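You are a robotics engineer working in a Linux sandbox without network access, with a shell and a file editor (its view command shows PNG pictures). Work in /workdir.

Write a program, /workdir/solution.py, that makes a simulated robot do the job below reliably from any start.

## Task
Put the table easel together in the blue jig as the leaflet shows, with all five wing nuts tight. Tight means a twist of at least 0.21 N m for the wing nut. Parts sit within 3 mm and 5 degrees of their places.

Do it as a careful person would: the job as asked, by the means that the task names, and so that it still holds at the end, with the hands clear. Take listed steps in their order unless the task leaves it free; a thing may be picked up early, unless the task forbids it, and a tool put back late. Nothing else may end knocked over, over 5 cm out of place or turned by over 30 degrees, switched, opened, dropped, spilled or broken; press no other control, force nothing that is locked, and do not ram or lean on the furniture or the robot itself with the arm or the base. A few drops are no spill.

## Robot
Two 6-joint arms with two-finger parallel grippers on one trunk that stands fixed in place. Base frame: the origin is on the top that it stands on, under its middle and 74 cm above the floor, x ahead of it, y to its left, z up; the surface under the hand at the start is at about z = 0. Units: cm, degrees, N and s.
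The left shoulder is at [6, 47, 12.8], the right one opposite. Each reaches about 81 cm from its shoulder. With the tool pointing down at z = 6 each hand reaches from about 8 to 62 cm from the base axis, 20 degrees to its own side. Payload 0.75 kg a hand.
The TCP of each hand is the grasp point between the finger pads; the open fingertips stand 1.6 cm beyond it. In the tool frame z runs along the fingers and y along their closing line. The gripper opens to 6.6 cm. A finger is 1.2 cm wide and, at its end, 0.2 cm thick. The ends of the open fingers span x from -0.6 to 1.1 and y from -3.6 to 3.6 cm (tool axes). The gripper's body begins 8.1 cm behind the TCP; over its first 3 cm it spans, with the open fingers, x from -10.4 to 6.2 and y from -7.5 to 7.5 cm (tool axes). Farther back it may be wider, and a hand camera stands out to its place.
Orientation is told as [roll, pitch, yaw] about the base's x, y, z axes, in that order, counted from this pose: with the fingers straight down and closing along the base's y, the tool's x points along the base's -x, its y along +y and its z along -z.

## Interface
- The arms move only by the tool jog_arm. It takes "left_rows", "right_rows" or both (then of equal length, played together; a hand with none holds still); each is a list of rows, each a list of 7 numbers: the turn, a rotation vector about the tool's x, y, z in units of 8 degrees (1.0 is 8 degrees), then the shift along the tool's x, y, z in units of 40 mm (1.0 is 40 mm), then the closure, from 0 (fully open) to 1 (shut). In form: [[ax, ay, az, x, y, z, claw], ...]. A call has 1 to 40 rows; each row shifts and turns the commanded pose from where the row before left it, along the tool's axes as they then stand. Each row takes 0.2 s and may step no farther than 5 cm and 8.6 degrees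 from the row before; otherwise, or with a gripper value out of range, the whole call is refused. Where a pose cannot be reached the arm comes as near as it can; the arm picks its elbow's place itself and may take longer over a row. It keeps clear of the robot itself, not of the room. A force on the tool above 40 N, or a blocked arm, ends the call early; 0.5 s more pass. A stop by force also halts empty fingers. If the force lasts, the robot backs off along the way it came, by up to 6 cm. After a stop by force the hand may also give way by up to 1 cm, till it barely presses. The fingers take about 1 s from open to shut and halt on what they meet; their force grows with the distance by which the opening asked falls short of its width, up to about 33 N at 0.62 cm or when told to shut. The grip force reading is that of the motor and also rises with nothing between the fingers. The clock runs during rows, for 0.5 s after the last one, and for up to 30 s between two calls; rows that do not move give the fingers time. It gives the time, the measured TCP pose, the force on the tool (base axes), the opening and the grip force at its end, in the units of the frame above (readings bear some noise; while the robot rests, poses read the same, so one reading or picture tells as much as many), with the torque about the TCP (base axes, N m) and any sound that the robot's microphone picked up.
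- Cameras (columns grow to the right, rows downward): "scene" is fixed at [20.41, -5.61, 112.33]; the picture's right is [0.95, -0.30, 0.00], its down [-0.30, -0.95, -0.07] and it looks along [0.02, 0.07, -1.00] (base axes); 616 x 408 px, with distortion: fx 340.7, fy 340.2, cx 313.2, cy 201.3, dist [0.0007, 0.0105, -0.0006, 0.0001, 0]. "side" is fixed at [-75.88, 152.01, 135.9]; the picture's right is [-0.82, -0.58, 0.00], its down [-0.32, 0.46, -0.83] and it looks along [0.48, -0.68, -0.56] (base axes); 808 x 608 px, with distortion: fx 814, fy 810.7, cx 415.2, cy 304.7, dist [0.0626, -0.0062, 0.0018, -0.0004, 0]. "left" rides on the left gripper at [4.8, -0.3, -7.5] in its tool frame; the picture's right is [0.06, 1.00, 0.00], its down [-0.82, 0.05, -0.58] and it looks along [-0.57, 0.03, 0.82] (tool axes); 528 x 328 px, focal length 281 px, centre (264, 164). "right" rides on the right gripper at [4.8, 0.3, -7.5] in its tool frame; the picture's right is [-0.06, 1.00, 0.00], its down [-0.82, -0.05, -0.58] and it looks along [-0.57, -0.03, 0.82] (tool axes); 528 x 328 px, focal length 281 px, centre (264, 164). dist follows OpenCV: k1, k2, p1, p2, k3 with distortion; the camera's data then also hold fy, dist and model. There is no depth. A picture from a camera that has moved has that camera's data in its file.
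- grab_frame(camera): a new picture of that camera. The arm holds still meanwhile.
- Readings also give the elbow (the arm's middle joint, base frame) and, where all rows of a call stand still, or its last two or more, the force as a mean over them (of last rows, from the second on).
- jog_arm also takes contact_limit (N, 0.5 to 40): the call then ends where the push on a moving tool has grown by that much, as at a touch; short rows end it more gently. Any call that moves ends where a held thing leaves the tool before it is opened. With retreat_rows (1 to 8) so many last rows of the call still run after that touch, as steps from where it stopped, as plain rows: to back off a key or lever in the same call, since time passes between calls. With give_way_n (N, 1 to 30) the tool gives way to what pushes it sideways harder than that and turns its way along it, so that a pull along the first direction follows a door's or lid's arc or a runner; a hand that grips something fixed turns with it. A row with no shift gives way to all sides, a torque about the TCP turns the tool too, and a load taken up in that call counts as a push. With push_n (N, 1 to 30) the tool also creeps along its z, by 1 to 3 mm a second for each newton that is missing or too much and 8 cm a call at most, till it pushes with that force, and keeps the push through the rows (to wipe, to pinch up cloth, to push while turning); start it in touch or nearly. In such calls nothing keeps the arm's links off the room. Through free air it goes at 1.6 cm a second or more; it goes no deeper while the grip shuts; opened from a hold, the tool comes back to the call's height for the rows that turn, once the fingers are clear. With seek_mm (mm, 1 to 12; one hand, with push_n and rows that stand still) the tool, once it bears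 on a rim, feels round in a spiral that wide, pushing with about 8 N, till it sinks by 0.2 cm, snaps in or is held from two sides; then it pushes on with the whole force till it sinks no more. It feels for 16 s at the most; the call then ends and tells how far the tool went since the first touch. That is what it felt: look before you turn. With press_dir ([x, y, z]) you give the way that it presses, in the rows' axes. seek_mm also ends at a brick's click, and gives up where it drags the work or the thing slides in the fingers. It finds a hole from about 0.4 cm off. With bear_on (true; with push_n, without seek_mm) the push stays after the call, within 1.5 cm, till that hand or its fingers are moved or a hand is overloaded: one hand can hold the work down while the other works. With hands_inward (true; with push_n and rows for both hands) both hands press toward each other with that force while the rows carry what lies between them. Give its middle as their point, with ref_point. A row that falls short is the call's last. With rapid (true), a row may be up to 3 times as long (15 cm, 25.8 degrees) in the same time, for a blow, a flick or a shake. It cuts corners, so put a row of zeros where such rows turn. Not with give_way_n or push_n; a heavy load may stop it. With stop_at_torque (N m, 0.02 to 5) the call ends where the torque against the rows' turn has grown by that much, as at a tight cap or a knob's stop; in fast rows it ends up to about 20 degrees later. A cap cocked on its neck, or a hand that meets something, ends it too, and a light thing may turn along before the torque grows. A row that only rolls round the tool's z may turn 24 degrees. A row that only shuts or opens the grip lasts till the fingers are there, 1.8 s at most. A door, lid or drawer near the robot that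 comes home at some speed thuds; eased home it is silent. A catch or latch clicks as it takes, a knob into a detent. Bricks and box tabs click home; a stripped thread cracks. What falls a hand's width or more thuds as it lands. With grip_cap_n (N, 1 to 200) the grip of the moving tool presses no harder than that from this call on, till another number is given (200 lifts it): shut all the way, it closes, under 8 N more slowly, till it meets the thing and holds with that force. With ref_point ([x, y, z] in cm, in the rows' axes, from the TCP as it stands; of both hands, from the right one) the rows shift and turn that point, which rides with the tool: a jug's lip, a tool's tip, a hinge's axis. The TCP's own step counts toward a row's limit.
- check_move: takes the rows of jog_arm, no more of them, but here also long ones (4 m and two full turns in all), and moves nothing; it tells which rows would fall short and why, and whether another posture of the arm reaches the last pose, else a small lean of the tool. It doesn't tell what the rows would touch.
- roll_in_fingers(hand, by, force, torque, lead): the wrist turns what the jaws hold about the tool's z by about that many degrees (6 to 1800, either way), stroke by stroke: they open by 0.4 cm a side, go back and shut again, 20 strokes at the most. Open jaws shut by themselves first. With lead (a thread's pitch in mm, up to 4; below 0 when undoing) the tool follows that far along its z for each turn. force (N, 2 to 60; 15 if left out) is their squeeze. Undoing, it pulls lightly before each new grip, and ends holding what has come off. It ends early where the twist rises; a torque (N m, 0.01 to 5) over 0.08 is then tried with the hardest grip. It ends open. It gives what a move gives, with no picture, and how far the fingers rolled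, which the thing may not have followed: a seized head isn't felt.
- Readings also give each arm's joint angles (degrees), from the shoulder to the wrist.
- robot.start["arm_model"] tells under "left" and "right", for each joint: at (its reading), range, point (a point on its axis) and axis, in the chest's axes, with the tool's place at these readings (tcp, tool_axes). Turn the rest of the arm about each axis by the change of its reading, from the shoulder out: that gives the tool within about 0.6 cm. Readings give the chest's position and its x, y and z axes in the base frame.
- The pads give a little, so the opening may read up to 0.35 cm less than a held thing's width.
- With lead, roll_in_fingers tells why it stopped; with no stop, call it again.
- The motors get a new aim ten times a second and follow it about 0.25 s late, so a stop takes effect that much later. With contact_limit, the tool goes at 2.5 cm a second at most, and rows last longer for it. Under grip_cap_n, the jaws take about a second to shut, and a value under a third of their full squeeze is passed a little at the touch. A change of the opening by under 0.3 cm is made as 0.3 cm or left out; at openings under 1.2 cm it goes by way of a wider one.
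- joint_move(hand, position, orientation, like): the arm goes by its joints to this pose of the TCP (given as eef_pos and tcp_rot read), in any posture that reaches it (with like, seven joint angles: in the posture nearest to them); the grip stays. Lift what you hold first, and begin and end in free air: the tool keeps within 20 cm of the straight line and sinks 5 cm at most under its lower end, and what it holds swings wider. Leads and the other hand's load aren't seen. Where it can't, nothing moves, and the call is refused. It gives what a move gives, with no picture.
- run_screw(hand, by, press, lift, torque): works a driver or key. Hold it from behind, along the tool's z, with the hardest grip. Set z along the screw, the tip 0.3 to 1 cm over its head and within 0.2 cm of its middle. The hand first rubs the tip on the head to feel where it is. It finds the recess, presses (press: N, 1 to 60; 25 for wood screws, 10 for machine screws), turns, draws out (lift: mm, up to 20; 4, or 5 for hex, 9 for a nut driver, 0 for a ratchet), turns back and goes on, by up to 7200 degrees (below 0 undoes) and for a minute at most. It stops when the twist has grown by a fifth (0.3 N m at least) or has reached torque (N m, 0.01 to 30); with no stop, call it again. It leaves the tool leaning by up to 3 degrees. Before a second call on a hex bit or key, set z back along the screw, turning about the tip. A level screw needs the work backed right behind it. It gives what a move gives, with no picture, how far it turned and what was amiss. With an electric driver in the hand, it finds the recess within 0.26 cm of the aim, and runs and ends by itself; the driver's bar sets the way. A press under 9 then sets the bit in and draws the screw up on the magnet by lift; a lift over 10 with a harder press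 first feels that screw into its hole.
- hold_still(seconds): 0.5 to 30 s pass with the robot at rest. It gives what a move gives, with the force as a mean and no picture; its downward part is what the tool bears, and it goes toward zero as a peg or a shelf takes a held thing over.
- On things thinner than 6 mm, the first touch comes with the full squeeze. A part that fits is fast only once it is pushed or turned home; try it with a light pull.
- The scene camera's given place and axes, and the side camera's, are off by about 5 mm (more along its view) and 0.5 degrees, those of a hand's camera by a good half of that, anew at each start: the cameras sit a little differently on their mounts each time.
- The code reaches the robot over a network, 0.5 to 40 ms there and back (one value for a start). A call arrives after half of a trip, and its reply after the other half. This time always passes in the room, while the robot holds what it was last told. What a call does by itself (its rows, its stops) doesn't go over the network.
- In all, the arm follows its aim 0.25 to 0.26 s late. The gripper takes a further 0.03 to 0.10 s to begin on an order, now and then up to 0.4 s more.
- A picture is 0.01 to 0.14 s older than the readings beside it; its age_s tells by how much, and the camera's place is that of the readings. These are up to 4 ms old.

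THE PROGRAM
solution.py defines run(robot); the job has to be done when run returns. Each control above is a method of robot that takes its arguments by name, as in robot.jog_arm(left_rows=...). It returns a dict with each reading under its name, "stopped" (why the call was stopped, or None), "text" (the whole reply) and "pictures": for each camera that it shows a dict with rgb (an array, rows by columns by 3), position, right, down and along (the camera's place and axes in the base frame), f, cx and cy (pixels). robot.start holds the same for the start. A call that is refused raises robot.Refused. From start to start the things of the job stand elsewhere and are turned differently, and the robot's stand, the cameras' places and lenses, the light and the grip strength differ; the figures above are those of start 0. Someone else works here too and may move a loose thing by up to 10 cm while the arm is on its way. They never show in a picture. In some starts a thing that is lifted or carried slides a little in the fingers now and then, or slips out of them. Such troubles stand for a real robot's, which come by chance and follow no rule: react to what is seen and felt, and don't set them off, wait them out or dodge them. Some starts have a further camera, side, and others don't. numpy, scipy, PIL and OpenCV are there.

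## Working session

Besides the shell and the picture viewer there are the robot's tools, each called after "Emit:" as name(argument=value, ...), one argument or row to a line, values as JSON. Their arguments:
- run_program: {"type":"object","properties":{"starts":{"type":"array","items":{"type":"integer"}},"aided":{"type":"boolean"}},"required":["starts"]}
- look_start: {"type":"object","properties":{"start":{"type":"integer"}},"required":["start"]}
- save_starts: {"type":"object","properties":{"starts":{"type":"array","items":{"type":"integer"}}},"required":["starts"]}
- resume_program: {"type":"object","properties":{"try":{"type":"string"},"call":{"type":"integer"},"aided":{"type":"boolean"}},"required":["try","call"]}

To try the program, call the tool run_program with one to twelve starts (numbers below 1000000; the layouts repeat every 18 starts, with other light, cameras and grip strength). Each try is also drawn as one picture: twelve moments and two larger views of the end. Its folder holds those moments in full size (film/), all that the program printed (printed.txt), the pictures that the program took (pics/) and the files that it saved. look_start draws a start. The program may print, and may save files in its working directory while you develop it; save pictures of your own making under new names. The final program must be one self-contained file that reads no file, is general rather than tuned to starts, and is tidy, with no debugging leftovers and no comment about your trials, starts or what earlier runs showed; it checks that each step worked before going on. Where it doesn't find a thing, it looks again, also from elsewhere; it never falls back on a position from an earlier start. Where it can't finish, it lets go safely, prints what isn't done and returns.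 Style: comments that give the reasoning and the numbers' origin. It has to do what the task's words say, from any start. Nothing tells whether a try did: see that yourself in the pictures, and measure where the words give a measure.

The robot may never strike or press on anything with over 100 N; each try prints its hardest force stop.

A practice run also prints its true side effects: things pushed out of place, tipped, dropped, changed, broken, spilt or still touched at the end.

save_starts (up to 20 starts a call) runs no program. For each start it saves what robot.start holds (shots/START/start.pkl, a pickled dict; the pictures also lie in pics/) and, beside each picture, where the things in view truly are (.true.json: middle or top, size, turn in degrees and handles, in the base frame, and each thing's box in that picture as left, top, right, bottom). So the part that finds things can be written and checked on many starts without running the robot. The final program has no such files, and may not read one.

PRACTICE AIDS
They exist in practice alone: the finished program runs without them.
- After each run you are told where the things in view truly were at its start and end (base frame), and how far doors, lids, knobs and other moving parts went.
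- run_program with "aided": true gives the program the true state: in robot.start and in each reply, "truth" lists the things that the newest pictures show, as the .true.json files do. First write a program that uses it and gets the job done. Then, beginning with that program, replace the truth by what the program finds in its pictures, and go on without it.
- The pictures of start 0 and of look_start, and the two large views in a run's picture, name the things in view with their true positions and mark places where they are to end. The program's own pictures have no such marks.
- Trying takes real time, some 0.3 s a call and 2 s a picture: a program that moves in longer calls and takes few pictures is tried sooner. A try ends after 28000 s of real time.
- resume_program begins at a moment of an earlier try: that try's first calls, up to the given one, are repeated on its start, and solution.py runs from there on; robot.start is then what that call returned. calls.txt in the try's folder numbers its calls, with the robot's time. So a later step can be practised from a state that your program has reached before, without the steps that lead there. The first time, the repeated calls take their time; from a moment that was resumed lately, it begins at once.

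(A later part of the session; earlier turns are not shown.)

View /workdir/v/a.png

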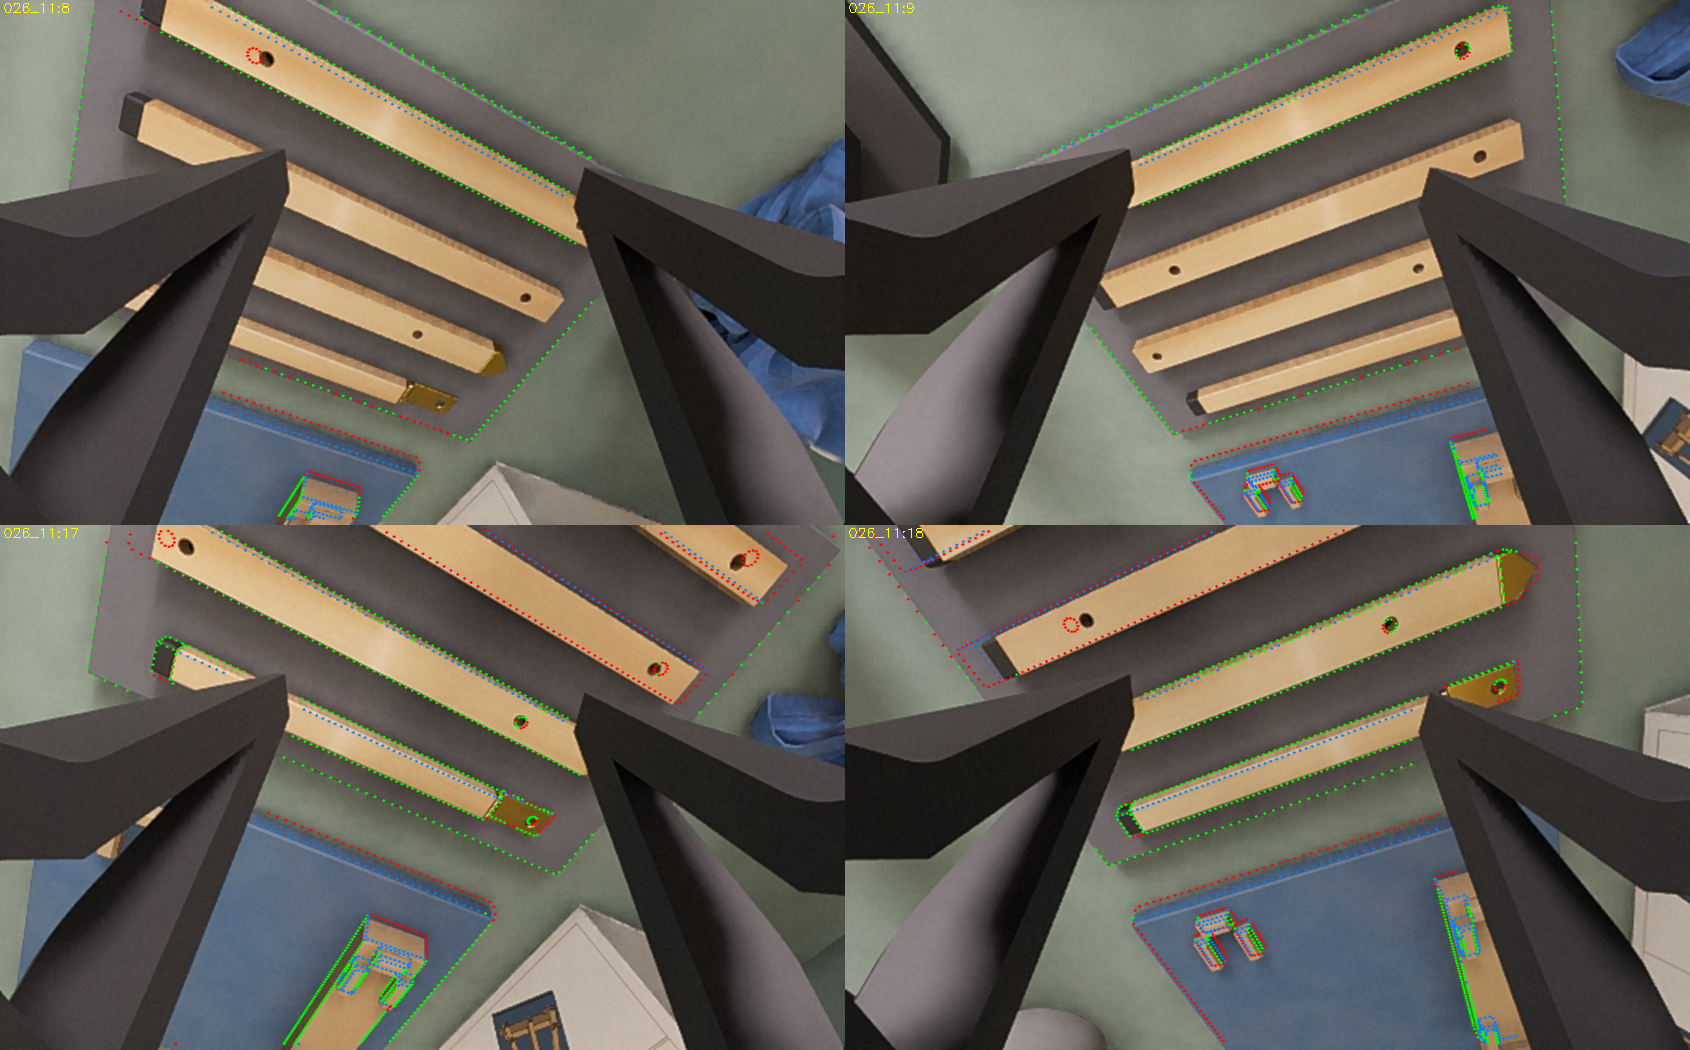

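```bash
cd /workdir && ls && wc -l src/* dev/*.py && cat src/10_space.py src/20_shapes.py
```

```text
dev
pics
runs
shots
solution.py
src
start0
v
   130 src/10_space.py
   225 src/20_shapes.py
   174 src/30_sight.py
   238 src/35_find.py
   326 src/40_arm.py
   253 src/50_look.py
   351 src/60_handle.py
   148 src/70_job.py
    29 dev/arm0.py
    31 dev/base0.py
    10 dev/build.py
    27 dev/collect.py
  1845 dev/core.py
    10 dev/crop.py
    87 dev/d.py
    46 dev/dry.py
     5 dev/e1.py
    28 dev/e2.py
    27 dev/e3.py
    18 dev/e4.py
    18 dev/e5.py
    18 dev/e6.py
    11 dev/e7.py
   104 dev/fit.py
    60 dev/geo.py
    59 dev/geofit.py
    20 dev/id.py
     8 dev/id2.py
    20 dev/id3.py
    42 dev/kin.py
    16 dev/logw.py
    15 dev/mont.py
    82 dev/off.py
    63 dev/par.py
    12 dev/plot.py
    23 dev/rl.py
    24 dev/sv.py
    15 dev/t1.py
     8 dev/t10.py
    11 dev/t11.py
    26 dev/t12.py
    23 dev/t13.py
    30 dev/t14.py
    12 dev/t15.py
     8 dev/t2.py
     7 dev/t3.py
     8 dev/t3b.py
    38 dev/t4.py
    53 dev/t5.py
    14 dev/t6.py
    20 dev/t7.py
    17 dev/t8.py
    30 dev/t9.py
    19 dev/vw.py
  4942 total
from copy import copy
from dataclasses import dataclass, replace

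import cv2
import numpy as np
from scipy.optimize import least_squares
from scipy.spatial import ConvexHull

# ------------------------------------------------------------------ poses
# A pose is a 4 x 4 matrix; lengths are in cm, angles in radians.

X, Y, Z = np.eye(3)
DEG = np.pi / 180


def turn(v):
    """The rotation matrix of a rotation vector."""
    return cv2.Rodrigues(np.asarray(v, float))[0]


def about(axis, angle):
    """The rotation matrix about axis 0, 1 or 2 for an angle; or a stack of them, for an array of angles."""
    R, i, j = np.zeros(np.shape(angle) + (3, 3)), (axis + 1) % 3, (axis + 2) % 3
    R[..., axis, axis] = 1
    R[..., i, i] = R[..., j, j] = np.cos(angle)
    R[..., j, i], R[..., i, j] = np.sin(angle), -np.sin(angle)
    return R


def turn_of(R):
    """The rotation vector of a rotation matrix."""
    v = np.array([R[2, 1] - R[1, 2], R[0, 2] - R[2, 0], R[1, 0] - R[0, 1]]) / 2
    cos = (np.trace(R[:3, :3]) - 1) / 2
    if cos < -0.9:
        return cv2.Rodrigues(np.ascontiguousarray(R[:3, :3]))[0].ravel()
    return v / np.sinc(np.arctan2(norm(v), cos) / np.pi)


def norm(v):
    return np.linalg.norm(v, axis=-1)


def unit(v):
    return v / (norm(v)[..., None] + 1e-12)


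def pose(p=(0, 0, 0), R=np.eye(3)):
    T = np.zeros(np.shape(p)[:-1] + (4, 4))
    T[..., :3, :3], T[..., :3, 3], T[..., 3, 3] = R, p, 1
    return T


def level(x, y, z, yaw=0.0):
    return pose((x, y, z), turn(Z * yaw))


def inv(T):
    return pose(-T[:3, :3].T @ T[:3, 3], T[:3, :3].T)


def app(T, points):
    """The points as placed by a pose, or by each of a stack of poses."""
    return np.asarray(points) @ np.swapaxes(T[..., :3, :3], -1, -2) + (T[:3, 3] if T.ndim == 2 else T[:, None, :3, 3])


def moved(T, step, pivot=None):
    """T shifted by step[:3] and turned by step[3:] about a pivot (its origin if none)."""
    pivot = T[:3, 3] if pivot is None else pivot
    R = turn(step[3:]) if len(step) > 3 else np.eye(3)
    return pose(R @ (T[:3, 3] - pivot) + pivot + step[:3], R @ T[:3, :3])


def raised(T, height):
    return pose(Z * height) @ T


def gap(A, B):
    """The step that moved() needs to take pose B to pose A."""
    return np.r_[A[:3, 3] - B[:3, 3], turn_of(A[:3, :3] @ B[:3, :3].T)]


def heading(v):
    return np.arctan2(v[..., 1], v[..., 0])


def tilt(T):
    """The angle in degrees between a pose's z axis and the vertical."""
    return np.arccos(np.clip(T[2, 2], -1, 1)) / DEG


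# ------------------------------------------------------------------ kinematics
# Link lengths and joint ranges are those of robot.start["arm_model"]. Joint
# angles are counted alike on both arms here, the elbow's from square. The
# functions also take stacks of postures or poses, which the planning needs.

DOWN = np.diag([-1.0, 1.0, -1.0])        # the tool's axes at roll, pitch, yaw = 0
FLANGE = turn(Y * -90 * DEG) @ DOWN
SHOULDER = {"left": np.array([6, 47, 12.8]), "right": np.array([6, -47, 12.8])}
UPPER_ARM, FOREARM, HAND = np.array([6.0, 0, 30]), 30.0, 19.975
LOWEST = np.array([-175, -104, -65, -120, 12, -175]) * DEG
HIGHEST = np.array([175, 70, 88, 120, 126, 175]) * DEG


def elbow_of(side, q):
    return SHOULDER[side] + about(2, q[..., 0]) @ about(1, q[..., 1]) @ UPPER_ARM


def tool_of(side, q):
    fore = about(2, q[..., 0]) @ about(1, q[..., 1] + q[..., 2])
    hand = fore @ about(0, q[..., 3]) @ about(1, q[..., 4]) @ about(0, q[..., 5])
    return pose(elbow_of(side, q) + fore[..., 0] * FOREARM + hand[..., 0] * HAND, hand @ FLANGE)


def joints_of(side, T):
    """Joint angles, elbow up. Out of reach the elbow comes out straight, beyond its range."""
    hand = T[..., :3, :3] @ FLANGE.T
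    wrist = T[..., :3, 3] - hand[..., 0] * HAND - SHOULDER[side]
    upper = norm(UPPER_ARM)
    bend = np.arccos(np.clip((norm(wrist) ** 2 - upper ** 2 - FOREARM ** 2) / (2 * upper * FOREARM), -1, 1))
    rise = np.arctan2(wrist[..., 2], norm(wrist[..., :2])) + np.arctan2(FOREARM * np.sin(bend), upper + FOREARM * np.cos(bend))
    shoulder = np.arctan2(UPPER_ARM[2], UPPER_ARM[0]) - rise
    M = np.moveaxis(about(1, rise - bend) @ about(2, -heading(wrist)) @ hand, (-2, -1), (0, 1))
    return np.stack([heading(wrist), shoulder, bend - rise - shoulder, np.arctan2(M[1, 0], -M[2, 0]),
                     np.arccos(np.clip(M[0, 0], -1, 1)), np.arctan2(M[0, 1], M[0, 2])], -1)


def hanging(yaw, lean=(0, 0, 0)):
    """Tool axes with the fingers down and the camera looking toward yaw, then leant by a rotation vector."""
    return turn(lean) @ turn(Z * yaw) @ DOWN


# ------------------------------------------------------------------ shapes
# Every thing is a set of convex solids, each of one material. Sizes were
# measured by fitting these models to hand-camera pictures from many sides.

TABLE, WOOD, BLUE, GREY, BLACK, BRASS, STEEL, HOLE = range(8)
COLOURS = [(105, 115, 92), (205, 160, 105), (75, 100, 130), (95, 85, 85),
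           (40, 38, 38), (150, 105, 30), (140, 140, 140), (45, 30, 20)]


class Solid:
    """A convex solid: its faces as planes, and points along its edges.

    An edge point is a row of place, tangent, the two faces' normals, and a
    flag for the shallow edges of round things, which show only in outline."""

    def __init__(self, corners, material, step=0.35):
        corners = np.array(corners, float)
        hull = ConvexHull(corners)
        self.material = material
        self.corners = corners[hull.vertices]
        self.middle = self.corners.mean(0)
        self.radius = norm(self.corners - self.middle).max()
        self.planes = hull.equations[np.unique(np.round(hull.equations, 4) + 0.0, axis=0, return_index=True)[1]]
        edges = []
        for face, (ends, neighbours) in enumerate(zip(hull.simplices, hull.neighbors)):
            for k, other in enumerate(neighbours):
                n1, n2 = hull.equations[face, :3], hull.equations[other, :3]
                if other > face and n1 @ n2 < 0.9999:
                    a, b = corners[ends[k - 1]], corners[ends[k - 2]]
                    n = max(1, round(norm(b - a) / step))
                    edges += [[*(a + (b - a) * (i + 0.5) / n), *unit(b - a), *n1, *n2, n1 @ n2 > 0.9]
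                              for i in range(n)]
        self.edges = np.array(edges, float)

    def depth_along(self, eye, rays):
        """Where each ray from the eye enters the solid; infinite for those that miss."""
        slope = rays @ self.planes[:, :3].T
        t = -(self.planes[:, :3] @ eye + self.planes[:, 3]) / np.where(slope == 0, 1e-9, slope)
        enter, leave = np.where(slope < 0, t, 0).max(1), np.where(slope >= 0, t, np.inf).min(1)
        return np.where(leave - enter > 0.03, enter, np.inf)

    def distance(self, points):
        """How far outside the solid the points lie (a little short of it off edges); negative inside."""
        return (points @ self.planes[:, :3].T + self.planes[:, 3]).max(-1)


class Shape:
    """Solids, and round holes given as (x, z of the mouth, radius, +1 or -1 as it faces up or down)."""

    def __init__(self, solids, holes=()):
        self.solids = solids
        a = np.arange(12) * 30 * DEG
        c, s, o = np.cos(a), np.sin(a), np.zeros(12)
        rims = [np.stack([x + r * c, r * s, z + o, -s, c, o, o, o, up + o, o, o, up + o, o], 1)
                for x, z, r, up in holes]
        self.edges = np.vstack([solid.edges for solid in solids] + rims)
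        self.owner = np.concatenate([np.full(len(solid.edges), k) for k, solid in enumerate(solids)]
                                    + [np.full(12, -1)] * len(rims))
        self.material = np.array([solid.material for solid in solids] + [HOLE])[self.owner]
        self.corners = np.vstack([solid.corners for solid in solids])
        self.middle = (self.corners.min(0) + self.corners.max(0)) / 2
        self.radius = norm(self.corners - self.middle).max()


def box(xs, ys, zs):
    return [(x, y, z) for x in xs for y in ys for z in zs]


def disc(x, z, r, n=16):
    return [(x + r * np.cos(a), r * np.sin(a), z) for a in np.arange(n) * 2 * np.pi / n]


def peg(x, foot, length, r, material=STEEL):
    top = foot + length
    return Solid(disc(x, foot, r) + disc(x, top - 0.1, r) + disc(x, top, r - 0.1), material)


def through(x, thickness, r):
    return [(x, thickness, r, 1), (x, 0, r, -1)]


# The jig's x runs from the ledge's seat to the head rail's; the origin is
# under the middle of its plate.
PLATE, RISER = 1.6, 3.8              # heights of the two seats
LEDGE_X, HEAD_X = -9.0, 9.0
LEDGE_HEIGHT, RAIL_HEIGHT = 3.4, 1.2
LEDGE_STUD, HEAD_STUD = 9.2, 6.0     # the outer studs' distance from the middle
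STUD, LONG_STUD, DOWEL = 1.9, 2.5, 1.0
SLAT, LEAF = 1.1, 0.15               # thickness of legs and mast, and of the prop's brass leaf
BOARD, STAND = 1.1, (9, -6, 1.9)      # the boards' thickness; the top of the washer's stand on the rail board
OPEN = 6.6


def jig_shape():
    def guide(xs, ys, z):
        xs, ys = sorted(xs), sorted(ys)
        return Solid(box(xs, ys, (z, z + 0.7))
                     + box((xs[0] + 0.2, xs[1] - 0.2), (ys[0] + 0.2, ys[1] - 0.2), (z + 0.9,)), WOOD)

    solids = [Solid(box((-15, 15), (-13.5, 13.5), (0.15, PLATE)), BLUE, 0.6),
              Solid(box((HEAD_X - 2.4, HEAD_X + 2.4), (-9.5, 9.5), (PLATE, RISER)), WOOD)]
    for x, z, half_width, half_length in ((HEAD_X, RISER, 1.14, 8.1), (LEDGE_X, PLATE, 1.04, 11.08)):
        for s in (1, -1):
            cheek = s * (half_length - 3.55), s * (half_length - 0.55)
            solids += [guide((x + t * half_width, x + t * (half_width + 1.12)), cheek, z) for t in (1, -1)]
            solids.append(guide((x - 1.2, x + 1.2), (s * half_length, s * (half_length + 1.12)), z))
    return Shape(solids)


NUT_BODY, WING_TIP = 0.68, (1.6, 1.22)      # the body's height and radius; a wing's outermost point
WASHER, WASHER_RADIUS = 0.3, 0.9


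def nut_shape():
    wing = [(0.43, 0.79), (0.72, 0.15), (1.45, 0.7), WING_TIP, (1.48, 1.75), (0.93, 1.76)]
    solids = [Solid(disc(0, 0, NUT_BODY, 20) + disc(0, NUT_BODY, NUT_BODY, 20), BRASS, 0.2)]
    solids += [Solid([(s * x, y, z) for x, z in wing for y in (-0.12, 0.12)], BRASS, 0.2) for s in (1, -1)]
    return Shape(solids, through(0, NUT_BODY, 0.23))


# One finger in the tool frame, its y counted from the pad: a tapering blade and a round knuckle.
TIP, TIP_X = 1.67, 0.33              # a fingertip's edge lies this far along the tool's z; its middle, along x
FINGERTIP = box((TIP_X - 0.48, TIP_X + 0.48), (0.01, 0.25), (TIP,))
MID_BLADE = box((-1.95, 1.79), (0.51, 2.44), (-3.27,))
BLADE = FINGERTIP + box((2.04,), (0.6, 3.0), (-4.5,)) + box((-2.95, 1.0), (0.78, 3.6), (-6,))
KNUCKLE = [(x, y, z) for y in (0.65, 2.6) for x, z in
           ((1.9, -3.9), (2.4, -4.3), (2.6, -4.8), (2.6, -5.4), (2.3, -5.8), (1.5, -6.6), (1.0, -4.3), (0, -7))]


def lower_blade():
    """Points all over the lowest 5 cm of a finger, for checking what it would touch."""
    tip, root = np.array(FINGERTIP), np.array(MID_BLADE)
    rings = np.concatenate([tip + share * (root - tip) for share in (0, 0.1, 0.2, 0.35, 0.5, 0.75, 1)])
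    rings = rings.reshape(-1, 2, 2, 3)
    return np.vstack([rings[:, 0] + share * (rings[:, 1] - rings[:, 0]) for share in np.linspace(0, 1, 5)]).reshape(-1, 3)


LOWER_BLADE = lower_blade()


def both_fingers(points, opening):
    points = np.array(points) + Y * opening / 2
    return np.vstack([points, points * (1, -1, 1)])


def finger_shape(opening):
    return Shape([Solid(corners, BLACK, 5) for piece in (BLADE, KNUCKLE) for corners in np.split(both_fingers(piece, opening), 2)])


def blade_outline():
    """The straight part of the open fingers' outline, which shows where the camera sits on the hand."""
    solids = [Solid(corners, BLACK, 0.15) for corners in np.split(both_fingers(FINGERTIP + MID_BLADE, OPEN), 2)]
    for solid in solids:
        solid.edges = solid.edges[solid.edges[:, 2] > -2.2]
        solid.edges[:, 12] = 1
    return Shape(solids)


# Rails run along their own x, studs up. Slats have their origin under the
# hole that goes on the head rail, and reach along -x to the ledge.
LEG_HOLE, MAST_HOLE = -18.28, -18.0
SHAPES = {
    "jig": jig_shape(),
    "head rail": Shape([Solid(box((-8, 8), (-1.1, 1.1), (0, RAIL_HEIGHT)), WOOD), peg(0, RAIL_HEIGHT, LONG_STUD, 0.25)]
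                       + [peg(x, RAIL_HEIGHT, STUD, 0.25) for x in (-HEAD_STUD, HEAD_STUD)]),
    "ledge": Shape([Solid(box((-11, 11), (-1, 1), (0, LEDGE_HEIGHT)), WOOD), peg(0, LEDGE_HEIGHT, DOWEL, 0.28, WOOD)]
                   + [peg(x, LEDGE_HEIGHT, STUD, 0.25) for x in (-LEDGE_STUD, LEDGE_STUD)]),
    "leg": Shape([Solid(box((-23.0, 2.13), (-1, 1), (0, SLAT)), WOOD), Solid(box((-23.97, -23.0), (-1, 1), (0, SLAT)), BLACK)],
                 through(0, SLAT, 0.31) + through(LEG_HOLE, SLAT, 0.31)),
    "mast": Shape([Solid(box((-19.36, 5.2), (-1.1, 1.1), (0, SLAT)), WOOD),
                   Solid(box((5.2, 5.8), (-1.1, 1.1), (0, SLAT)) + box((6.94,), (-0.3, 0.3), (0.2, 0.9)), BRASS)],
                  through(0, SLAT, 0.31) + through(MAST_HOLE, SLAT, 0.31)),
    "prop": Shape([Solid(box((-22.2, -3.15), (-0.9, 0.9), (0, 1.0)), WOOD),
                   Solid(box((-23.1, -22.2), (-0.9, 0.9), (0, 1.0)), BLACK),
                   Solid(box((-3.0, 1.03), (-1, 1), (0, LEAF)), BRASS)], through(0, LEAF, 0.31)),
    "washer": Shape([Solid(disc(0, 0, WASHER_RADIUS, 24) + disc(0, WASHER, WASHER_RADIUS, 24), STEEL, 0.2)],
                    through(0, WASHER, 0.3)),
    "nut": nut_shape(),
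    "lump": Shape([Solid(disc(0, 0, 1.5) + disc(0, 1.6, 1.5), BRASS)]),      # what may be a nut, seen from afar
    "rail board": Shape([Solid(box((-14, 14), (-11.5, 11.5), (0, BOARD)), GREY, 0.6)]
                        + [Solid(box((7.5, 10.5), (y - 0.15, y + 0.15), (BOARD, STAND[2])), WOOD) for y in (-6.45, -5.55)]),
    "leg board": Shape([Solid(box((-15.5, 15.5), (-11.5, 11.5), (0, BOARD)), GREY, 0.6)]),
}


class Thing:
    def __init__(self, kind, T, shape=None):
        self.kind, self.T, self.shape = kind, T, shape or SHAPES[kind]

    @property
    def middle(self):
        return app(self.T, self.shape.middle)

    @property
    def corners(self):
        return app(self.T, self.shape.corners)

    def distance(self, points):
        own = app(inv(self.T), points)
        return np.min([solid.distance(own) for solid in self.shape.solids], 0)


class Relief:
    """The height of whatever lies on each spot of the table."""
    LOW, CELL, CELLS = np.array([-15, -75]), 0.2, np.array([500, 750])

    def __init__(self, things):
        self.maps = {0: np.zeros(self.CELLS, np.float32)}
        solids = [app(thing.T, solid.corners) for thing in things for solid in thing.shape.solids]
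        for corners in sorted(solids, key=lambda corners: corners[:, 2].max()):
            cells = (corners[:, :2] - self.LOW)[:, ::-1] / self.CELL * 8
            cv2.fillConvexPoly(self.maps[0], cv2.convexHull(cells.astype(np.int32)), corners[:, 2].max(), shift=3)

    def under(self, points, reach=0):
        """The greatest height within reach of each point; with a negative reach, the least."""
        if reach not in self.maps:
            around = cv2.getStructuringElement(cv2.MORPH_ELLIPSE, (2 * round(abs(reach) / self.CELL) + 1,) * 2)
            self.maps[reach] = (cv2.dilate if reach > 0 else cv2.erode)(self.maps[0], around)
        cells = np.clip(np.round((points[..., :2] - self.LOW) / self.CELL), 0, self.CELLS - 1).astype(int)
        return self.maps[reach][cells[..., 0], cells[..., 1]]

    def headroom(self, points, reach=0):
        """How far the points could sink before one of them touches."""
        return (points[..., 2] - self.under(points, reach)).min(-1)
```

```bash
cd /workdir && cat src/30_sight.py
```

```text
# ------------------------------------------------------------------ measuring in pictures

def tones(rgb):
    """Log brightness and two log colour ratios: their steps at an edge change little with light or colour cast."""
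    r, g, b = np.moveaxis(np.log(np.asarray(rgb, np.float32) + 12), -1, 0)
    return np.stack([(r + g + b) * 0.117, (r - b) * 0.7, (g - (r + b) / 2) * 1.4], -1)


def ramp(value, low, high):
    return np.clip((value - low) / (high - low), 0, 1)


TONES = tones(COLOURS)


class View:
    """A hand-camera picture, with the camera's pose T and the mask of what the fingers leave open."""

    def __init__(self, picture, opening):
        self.rgb, self.opening = picture["rgb"], opening
        self.f, self.centre = picture["f"], np.array([picture["cx"], picture["cy"]]) - 0.5
        self.size = np.array(self.rgb.shape[1::-1])
        self.tones = cv2.GaussianBlur(tones(self.rgb), (0, 0), 0.7)
        u, _, v = np.linalg.svd(np.stack([picture["right"], picture["down"], picture["along"]], 1))
        self.T = self.read = pose(picture["position"], u @ v)
        self.open = np.ones(self.rgb.shape[:2], bool)
        self.cast = 0.0

    def place(self, tool, mount, margin=4):
        self.tool, self.T = tool, tool @ mount
        fingers = self.cover(Thing("fingers", tool, finger_shape(self.opening)))
        self.open = cv2.dilate(fingers, np.ones((2 * margin + 1,) * 2)) == 0

    def warmth(self):
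        """How surely each pixel shows wood or brass: redder than the camera's grey (cast), or a glint."""
        return np.maximum(ramp(self.tones[..., 1] - self.cast, 0.05, 0.11), ramp(self.tones[..., 0], 1.86, 1.92))

    def pixel(self, points):
        own = app(inv(self.T), points)
        return own[..., :2] / np.maximum(own[..., 2:], 0.1) * self.f + self.centre

    def point(self, pixel, z):
        """Where a pixel's ray meets height z."""
        ray = self.T[:3, :3] @ np.r_[(pixel - self.centre) / self.f, 1]
        return self.T[:3, 3] + ray * (z - self.T[2, 3]) / ray[2]

    def shows(self, pixels):
        u, v = np.moveaxis(np.clip(pixels, 0, self.size - 1).astype(int), -1, 0)
        return ((pixels > 3) & (pixels < self.size - 4)).all(-1) & self.open[v, u]

    def cover(self, thing, materials=None):
        """The thing's silhouette as a mask."""
        mask = np.zeros(self.open.shape, np.uint8)
        for solid in thing.shape.solids:
            if materials is None or solid.material in materials:
                outline = np.clip(self.pixel(app(thing.T, solid.corners)), -3000, 3000) * 8
                cv2.fillConvexPoly(mask, cv2.convexHull(outline.astype(np.int32)), 1, shift=3)
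        return mask

    def look_up(self, layer, pixels):
        pixels = pixels.astype(np.float32)
        return cv2.remap(layer, pixels[..., 0], pixels[..., 1], cv2.INTER_LINEAR, borderMode=cv2.BORDER_REPLICATE)


class Outline:
    """The edge points of a thing that a view should show, and the step of tone expected across each."""

    def __init__(self, view, thing, world, every=1):
        self.view, self.thing = view, thing
        shape, eye = thing.shape, view.T[:3, 3]
        edges = shape.edges
        toward = app(inv(thing.T), eye) - edges[:, :3]
        first, second = (toward * edges[:, 6:9]).sum(1) > 0, (toward * edges[:, 9:12]).sum(1) > 0
        rim = first != second
        chosen = np.flatnonzero(np.where(edges[:, 12] > 0, rim, first | second))[::every]
        chosen = chosen[view.shows(view.pixel(app(thing.T, edges[chosen, :3])))]

        # Cast a ray through each point: it tells what hides the point, or else what lies behind it.
        points = app(thing.T, edges[chosen, :3])
        rays = unit(points - eye)
        nearest, behind = np.full(len(chosen), np.inf), np.full(len(chosen), TABLE)
        for other in [thing] + [t for t in world if t is not thing]:
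            own_eye, own_rays = app(inv(other.T), eye), rays @ other.T[:3, :3]
            to = other.shape.middle - own_eye
            if not (to @ to - (own_rays @ to) ** 2 < other.shape.radius ** 2).any():
                continue
            for k, solid in enumerate(other.shape.solids):
                to = solid.middle - own_eye
                near = to @ to - (own_rays @ to) ** 2 < solid.radius ** 2
                near = np.flatnonzero(near & (shape.owner[chosen] != k) if other is thing else near)
                if len(near):
                    depth = solid.depth_along(own_eye, own_rays[near])
                    behind[near[depth < nearest[near]]] = solid.material
                    nearest[near] = np.minimum(depth, nearest[near])

        edges, own, hole = edges[chosen], shape.material[chosen], shape.material[chosen] == HOLE
        outward = np.where(hole[:, None], np.cross(edges[:, 3:6], Z), edges[:, 6:9] + edges[:, 9:12])
        at = view.pixel(points)
        along = view.pixel(app(thing.T, edges[:, :3] + 0.01 * edges[:, 3:6])) - at
        across = unit(along[:, ::-1] * (1, -1))
        out = view.pixel(app(thing.T, edges[:, :3] + 0.01 * outward)) - at
        across *= np.where((out * across).sum(1) < 0, -1, 1)[:, None]
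        keep = (nearest > norm(points - eye) - 0.12) & (norm(along) > 0.02)
        step = np.where((rim[chosen] | hole)[:, None], TONES[behind] - TONES[own], 0)
        self.index, self.points, self.across = chosen[keep], edges[keep, :3], across[keep]
        self.step, self.plain = unit(step[keep]), norm(step[keep]) < 1e-3
        # Metal may glint or look dull, so it may be brighter or darker than its ground.
        self.mirror = ((own == STEEL) & (behind != WOOD))[keep]
        self.mark = abs(edges[keep, 3]) < 0.95      # ends, holes and studs tell long parts apart

    def measure(self, radius):
        """Search across each edge. Gives the misses in pixels, their weights, and their change per cm of shift."""
        view, across = self.view, self.across
        points = app(self.thing.T, self.points)
        offsets = np.arange(-radius - 1.5, radius + 1.51, 0.5)
        line = view.pixel(points)[:, None] + across[:, None] * offsets[:, None]
        profile = sum(view.look_up(view.tones, line + k * across[:, None, ::-1] * (1, -1)) for k in (-1, 0, 1)) / 3
        slope = profile[:, 2:] - profile[:, :-2]
        # Between two faces of one material either may be the brighter.
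        strength = np.where(self.plain[:, None], abs(slope[..., 0]), (slope * self.step[:, None]).sum(2))
        strength[self.mirror] = norm(slope[self.mirror])
        before, middle, after, offsets = strength[:, :-2], strength[:, 1:-1], strength[:, 2:], offsets[2:-2]
        peaks = np.where((middle > before) & (middle >= after), middle * np.exp(-(offsets / radius) ** 2), 0)
        best = np.arange(len(points)), peaks.argmax(1)
        a, b, c = before[best], middle[best], after[best]
        miss = offsets[best[1]] + np.clip((a - c) / (a - 2 * b + c - 1e-9), -1, 1) / 4
        # Grain alone gives steps of about 0.008; clear edges give 0.04 and more.
        weight = np.clip((b - 0.008) / 0.03, 0, 1) * (peaks[best] > 0) * np.where(self.plain, 0.5 * (radius <= 4), 1)
        own = app(inv(view.T), points)
        gradient = np.c_[across, -(across * own[:, :2]).sum(1) / own[:, 2]] / own[:, 2:] * view.f
        return miss, weight, gradient @ view.T[:3, :3].T, points


class Fit:
    """Moves things as one rigid group until their edges lie on those in the pictures.

    pairs lists (view, thing); doubt gives the prior's deviations, three in cm
    and three in degrees, about the first thing's middle and along the given
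    axes; radii are the search widths in pixels, round by round. Afterwards
    score is the share of the outline that was found in place, marks the same for
    its telling parts, count the number of its points, and information the
    inverse covariance of the group's pose."""

    def __init__(self, pairs, world, doubt, radii=(6, 4, 3, 2, 2), axes=np.eye(3), every=1):
        things = list({id(thing): thing for _, thing in pairs}.values())
        frame = np.kron(np.eye(2), axes)
        prior = frame @ np.diag(1 / (np.array(doubt) * [1, 1, 1, DEG, DEG, DEG]) ** 2) @ frame.T
        gone = np.zeros(6)
        self.score, self.marks, self.count, self.information = 0.0, 0.0, 0, prior
        for k, radius in enumerate(radii):
            if k % 2 == 0:
                self.outlines = [Outline(view, thing, world, every) for view, thing in pairs]
                self.outlines = [outline for outline in self.outlines if len(outline.points)]
            if not self.outlines:
                return
            miss, weight, gradient, points = map(np.concatenate, zip(*(o.measure(radius) for o in self.outlines)))
            pivot = things[0].middle
            J = np.hstack([gradient, np.cross(points - pivot, gradient)])
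            step = np.zeros(6)
            for _ in range(5):
                # Neighbouring points share their errors, so each counts for a third.
                robust = weight / (1 + ((miss - J @ step) * 4 / radius) ** 2) / 3
                self.information = prior + (J.T * robust) @ J
                step = np.linalg.solve(self.information, (J.T * robust) @ miss - prior @ gone)
            gone += step
            for thing in things:
                thing.T = moved(thing.T, step, pivot)
        clear = ~np.concatenate([o.plain for o in self.outlines])
        marks = clear & np.concatenate([o.mark for o in self.outlines])
        found = (weight > 0.25) & (abs(miss - J @ step) < 1)
        self.count = clear.sum()
        self.score, self.marks = found[clear].sum() / max(1, self.count), found[marks].sum() / max(1, marks.sum())
```

```bash
cd /workdir && cat src/35_find.py
```

```text
# ------------------------------------------------------------------ finding things

class Plan:
    """A top view of part of the table: a grid whose rows go along x and whose columns go along y."""

    def __init__(self, low, high, cell, room=None):
        self.low, self.high, self.cell = low, high, cell
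        self.grid = np.stack(np.meshgrid(*(np.arange(a, b, cell, float) for a, b in zip(low, high)), indexing="ij"), -1)
        self.table = room.on_table(self.at(0)) if room else True

    def covers(self, point):
        return bool((point[:2] > self.low).all() and (point[:2] < self.high).all())

    def at(self, z):
        return np.dstack([self.grid, np.broadcast_to(z, self.grid.shape[:2])])

    def gather(self, view, layer, z):
        """A picture's layer laid out at height z (a number or a map); NaN where the picture does not show it."""
        pixels = view.pixel(self.at(z))
        values = view.look_up(layer, pixels)
        values[~(view.shows(pixels) & self.table)] = np.nan
        return values

    def blend(self, views, layers, z):
        """The mean of the views' layers at height z; NaN where none shows it."""
        maps = np.array([self.gather(view, layer, z) for view, layer in zip(views, layers)])
        count = np.isfinite(maps).sum(0)
        return np.where(count > 0, np.nansum(maps, 0) / np.maximum(count, 1), np.nan)

    def oblongs(self, evidence, length, width, rim, yaws, count):
        """The best places (score, x, y, yaw) for an oblong that has evidence (0 to 1) inside and none in its rim."""
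        signed = np.nan_to_num(2 * evidence - 1).astype(np.float32)
        reach = int((np.hypot(length, width) / 2 + 1.5 * rim) / self.cell)
        dx, dy = np.mgrid[-reach:reach + 1, -reach:reach + 1] * self.cell
        scores = []
        for yaw in yaws:
            along, across = abs(dx * np.cos(yaw) + dy * np.sin(yaw)), abs(dy * np.cos(yaw) - dx * np.sin(yaw))
            out = np.maximum(along - length / 2, across - width / 2)
            inner, outer = (out < 0) & (out > -rim), (out > 0) & (out < rim)
            kernel = (inner / inner.sum() - outer / outer.sum()) / 2
            scores.append(cv2.filter2D(signed, -1, kernel.astype(np.float32), borderType=cv2.BORDER_CONSTANT))
        best, which = np.max(scores, 0), np.argmax(scores, 0)
        places = []
        for _ in range(count):
            cell = np.unravel_index(best.argmax(), best.shape)
            yaw = yaws[which[cell]]
            places.append((best[cell], *self.grid[cell], yaw))
            along, across = np.moveaxis(abs((self.grid - self.grid[cell]) @ turn(Z * yaw)[:2, :2]), -1, 0)
            best[(along < length / 2) & (across < width * 0.75)] = -1
        return places


def find_jig(view):
    """The jig, as the blue plate with the wooden riser, in a view that may still be some degrees off."""
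    plan = Plan((0, -35), (62, 28), 0.4)
    blue = plan.gather(view, ramp(-view.tones[..., 1], -0.03, 0.08), PLATE)
    (_, x, y, yaw), = plan.oblongs(blue, 30, 27, 2.5, np.arange(-44, 45, 2) * DEG, 1)
    return Thing("jig", level(x, y, 0, yaw))


def unexplained(view, world):
    """The view's warmth, blanked (NaN) where known wood or brass accounts for it."""
    known = np.max([view.cover(thing, (WOOD, BRASS)) for thing in world], 0)
    return np.where(cv2.dilate(known, np.ones((5, 5))) > 0, np.nan, view.warmth()).astype(np.float32)


def find_board(kind, plan, views, world):
    """A grey board, as an oblong that is less green than the table; None if there is none."""
    greys = [ramp(np.percentile(view.tones[view.open, 2], 85) - view.tones[..., 2], 0.05, 0.1) for view in views]
    size = np.ptp(SHAPES[kind].corners, axis=0)
    evidence = np.where(Relief(world).under(plan.grid) > 0, np.nan, plan.blend(views, greys, BOARD))
    (share, x, y, yaw), = plan.oblongs(evidence, *size[:2], 2, np.arange(-44, 45, 2) * DEG, 1)
    board = Thing(kind, level(x, y, 0, yaw))
    fit = Fit([(view, board) for view in views], world, (1, 1, 0.05, 0.1, 0.1, 3), (12, 8, 6, 4, 3, 2))
    note("board", board, None, fit, share=share, p=board.middle, yaw=heading(board.T[:3, 0]) / DEG)
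    return board if fit.score > 0.2 else None


# The stretch along x over which a long part shows wood or brass.
WARM_SPAN = {"ledge": (-11, 11), "head rail": (-8, 8), "leg": (-23, 2.1), "mast": (-19.4, 6.4), "prop": (-22.2, 1)}


def find_oblongs(kinds, plan, views, world, heights):
    """Warm oblongs as long as parts of these kinds, best first: (share of the evidence, level pose of the middle)."""
    layers = [unexplained(view, world) for view in views]
    places = []
    for z in heights:
        evidence = plan.blend(views, layers, z)
        for length in {round(np.ptp(WARM_SPAN[kind])) for kind in kinds}:
            places += [(share, level(x, y, z, yaw))
                       for share, x, y, yaw in plan.oblongs(evidence, length, 2.3, 1, np.arange(0, 180, 2) * DEG, 3)]
    return sorted(places, key=lambda place: -place[0])


def long_guesses(kind, place, relief):
    """The ways in which a long part may lie on an oblong: either way round, or a rail on its side; level or aslant."""
    low, high = WARM_SPAN[kind]
    along = np.linspace(-1, 1, 21) * (high - low) / 2
    ground = relief.under(app(place, np.outer(along, X)), 0.6)
    # It comes to rest at the slope that lets its middle sink lowest; two slopes are tried where they differ little.
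    slopes = np.arange(-20, 21) * DEG
    middles = (ground - np.outer(slopes, along)).max(1)
    resting = slopes[middles < middles.min() + 0.1]
    for slope in {resting[abs(resting).argmin()], resting[abs(resting).argmax()]}:
        base = raised(place, (ground - slope * along).max() - place[2, 3]) @ pose(R=turn(Y * -slope))
        for swing, roll in ((0, 0), (0, 90), (180, 90)) if low == -high else ((0, 0), (180, 0)):
            R = turn(Z * swing * DEG) @ turn(X * roll * DEG)
            body = SHAPES[kind].solids[0]
            middle = R @ ((low + high) / 2, 0, body.middle[2])
            yield Thing(kind, base @ pose((-middle[0], -middle[1], -(body.corners @ R.T)[:, 2].min()), R))


def rate_long(part, views, world):
    """Fit a rail or slat, and rate from 0 to 1 how well both its sides and its telling marks were found."""
    fit = Fit([(view, part) for view in views], world, (1, 0.7, 0.6, 6, 4, 3), (16, 12, 8, 6, 4, 3, 2, 2), part.T[:3, :3])
    return (fit.score + fit.marks) / 2


def find_lumps(plan, views, world):
    """Small warm patches that no known thing explains, plainest first: wing nuts, for all one can tell from afar."""
    floor = Relief(world).under(plan.grid)
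    evidence = plan.blend(views, [unexplained(view, world) for view in views], floor + 0.5)
    smooth = cv2.GaussianBlur(np.nan_to_num(evidence).astype(np.float32), (0, 0), 0.7 / plan.cell)
    surround = cv2.GaussianBlur(smooth, (0, 0), 2 / plan.cell)
    # A nut by itself stands out by 0.45 to 0.6, and warms its surroundings by less than 0.27.
    peak = np.where(surround < 0.27, smooth - surround, 0)
    lumps = []
    while peak.max() > 0.22:
        cell = np.unravel_index(peak.argmax(), peak.shape)
        lumps.append(Thing("lump", level(*plan.grid[cell], floor[cell])))
        peak[norm(plan.grid - plan.grid[cell]) < 2.3] = 0
    return lumps


def nut_turns(tilts, spins, step):
    """Turns of a wing nut: its axis at these tilts, toward every step round; and these spins about that axis."""
    return np.array([turn(Z * yaw) @ turn(X * tilt * DEG) @ turn(Z * spin * DEG) for tilt in tilts for spin in spins
                     for yaw in np.linspace(0, 2 * np.pi, 1 + round(360 / step * np.sin(tilt * DEG)), endpoint=False)])


# On level ground a nut stands upright, or lies on its wings and rim with its axis at 115 degrees.
RESTING_TURNS = np.vstack([nut_turns([0], range(0, 180, 10), 10), nut_turns([115], [0], 10)])
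ALL_TURNS = nut_turns(range(15, 181, 15), range(0, 180, 15), 15)


class Window:
    """A view's warmth round a point, resampled square to the line of sight: +1 for warm, -1 for not, 0 for unknown."""
    CELL, HALF, PLAY = 0.08, 24, 18

    def __init__(self, view, point, world):
        ray = unit(point - view.T[:3, 3])
        across = unit(np.cross(view.T[:3, 1], ray))
        self.axes = np.array([across, np.cross(ray, across)])
        span = np.arange(-self.HALF - self.PLAY, self.HALF + self.PLAY + 1) * self.CELL
        pixels = view.pixel(point + np.dstack(np.meshgrid(span, span)) @ self.axes)
        self.signed = np.nan_to_num(2 * view.look_up(unexplained(view, world), pixels) - 1) * view.shows(pixels)

    def match(self, shape, R):
        """The area (cm2) by which the shape's silhouette is more warm than not at its best shift, and that shift."""
        mask = np.zeros((2 * self.HALF + 1,) * 2, np.float32)
        for solid in shape.solids:
            outline = ((solid.corners - shape.middle) @ (self.axes @ R).T / self.CELL + self.HALF) * 8
            cv2.fillConvexPoly(mask, cv2.convexHull(outline.astype(np.int32)), 1, shift=3)
        _, best, _, at = cv2.minMaxLoc(cv2.matchTemplate(self.signed, mask, cv2.TM_CCORR))
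        return best * self.CELL ** 2, (np.array(at) - self.PLAY) * self.CELL


def same_turn(A, B):
    """Whether two turns of a nut differ by under 25 degrees, its two wings being alike."""
    M = A.T @ B
    return abs(M[0, 0] + M[1, 1]) + M[2, 2] > 1 + 2 * np.cos(25 * DEG)


def find_nut(point, views, world):
    """The wing nut near a point, or None: the turns whose silhouettes match best in close views, refined on the edges."""
    shape, relief = SHAPES["nut"], Relief(world)
    windows = [Window(view, point, world) for view in views]
    axes = np.vstack([window.axes for window in windows])
    rated = []
    for turns, slack in ((RESTING_TURNS, 0.5), (ALL_TURNS, 10)):
        tried = []
        for R in sorted(turns, key=lambda R: -sum(window.match(shape, R)[0] for window in windows))[:50]:
            if len(tried) == 3 or any(same_turn(R, other) for other in tried):
                continue
            tried.append(R)
            shifts = np.concatenate([window.match(shape, R)[1] for window in windows])
            shift = np.linalg.solve(axes.T @ axes + 0.003 * np.eye(3), axes.T @ shifts)
            nut = Thing("nut", pose(point + shift - R @ shape.middle, R))
            # The views disagree by a millimetre or two; each is moved to agree with the rest.
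            agreeing = [copy(view) for view in views]
            for view, window, rest in zip(agreeing, windows, (axes @ shift - shifts).reshape(-1, 2)):
                view.T = moved(view.T, rest @ window.axes)
            fit = Fit([(view, nut) for view in agreeing], world, (0.2, 0.2, 0.2, slack, slack, 10), (6, 4, 3, 3, 2, 2))
            area = np.mean([window.match(shape, nut.T[:3, :3])[0] for window in windows])
            # It must rest on something; edges beneath it are known to about 4 mm.
            lift = np.clip(0, -relief.headroom(nut.corners, -0.4), -relief.headroom(nut.corners, 0.4))
            nut.T = raised(nut.T, lift)
            # A silhouette covers 2 to 4 cm2. Of two poses that fit alike, the resting one is the likelier.
            rated.append((fit.score + area / 2 + 0.08 * (slack < 1), fit.score, norm(axes @ shift - shifts), nut))
    rating, score, disagreement, nut = max(rated, key=lambda entry: entry[0])
    note("nut?", nut, views[0], rating=rating, score=score, rest=disagreement, p=nut.middle, tilt=tilt(nut.T), roll=np.arcsin(nut.T[2, 0]) / DEG, tr=tr("wing nut", nut.middle))
    return nut if rating > 1 and score > 0.3 and disagreement < 0.6 else None


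def find_rings(view, point, reach, count):
    """The pixels where the view best shows a washer's two rims, within reach of a point at the same height."""
    plan = Plan(point[:2] - reach - 1, point[:2] + reach + 1, 0.08)
    top = plan.gather(view, view.tones, point[2])
    slope_x, slope_y = np.nan_to_num(np.gradient(top, axis=(0, 1)))
    rims = np.zeros((2,) + top.shape[:2])
    for angle in np.arange(12) * 15 * DEG:
        c, s = np.cos(angle), np.sin(angle)
        # A rim has steps across it and none along it; a strong step counts no more than a clear one.
        across, along = (np.minimum(norm(slope), 0.012) for slope in (c * slope_x + s * slope_y, c * slope_y - s * slope_x))
        for rim, radius in zip(rims, (WASHER_RADIUS, 0.3)):
            for sign in (1, -1):
                rim += np.roll(across - along, np.round(np.array([c, s]) * sign * radius / plan.cell).astype(int), (0, 1))
    score = cv2.GaussianBlur(rims[0] + np.minimum(*rims), (0, 0), 0.7)
    pixels = []
    for _ in range(count):
        cell = np.unravel_index(score.argmax(), score.shape)
        pixels.append(view.pixel(np.r_[plan.grid[cell], point[2]]))
        score[norm(plan.grid - plan.grid[cell]) < 1.5] = -1
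    return pixels


def find_washer(view, point, reach, world):
    """The washer within reach of a point, lying on whatever is under it: (how well it fits, the thing)."""
    relief, rated = Relief(world), []
    for pixel in find_rings(view, point + Z * WASHER, reach, 4):
        place = point
        for _ in range(3):
            place = view.point(pixel, relief.under(place, 0.6) + WASHER) - Z * WASHER
        washer = Thing("washer", pose(place))
        fit = Fit([(view, washer)], world, (0.15, 0.15, 0.05, 1, 1, 0.1), (5, 4, 3, 2, 2))
        rated.append((fit.score * (fit.count > 20), washer))
    return max(rated, key=lambda entry: entry[0])
```

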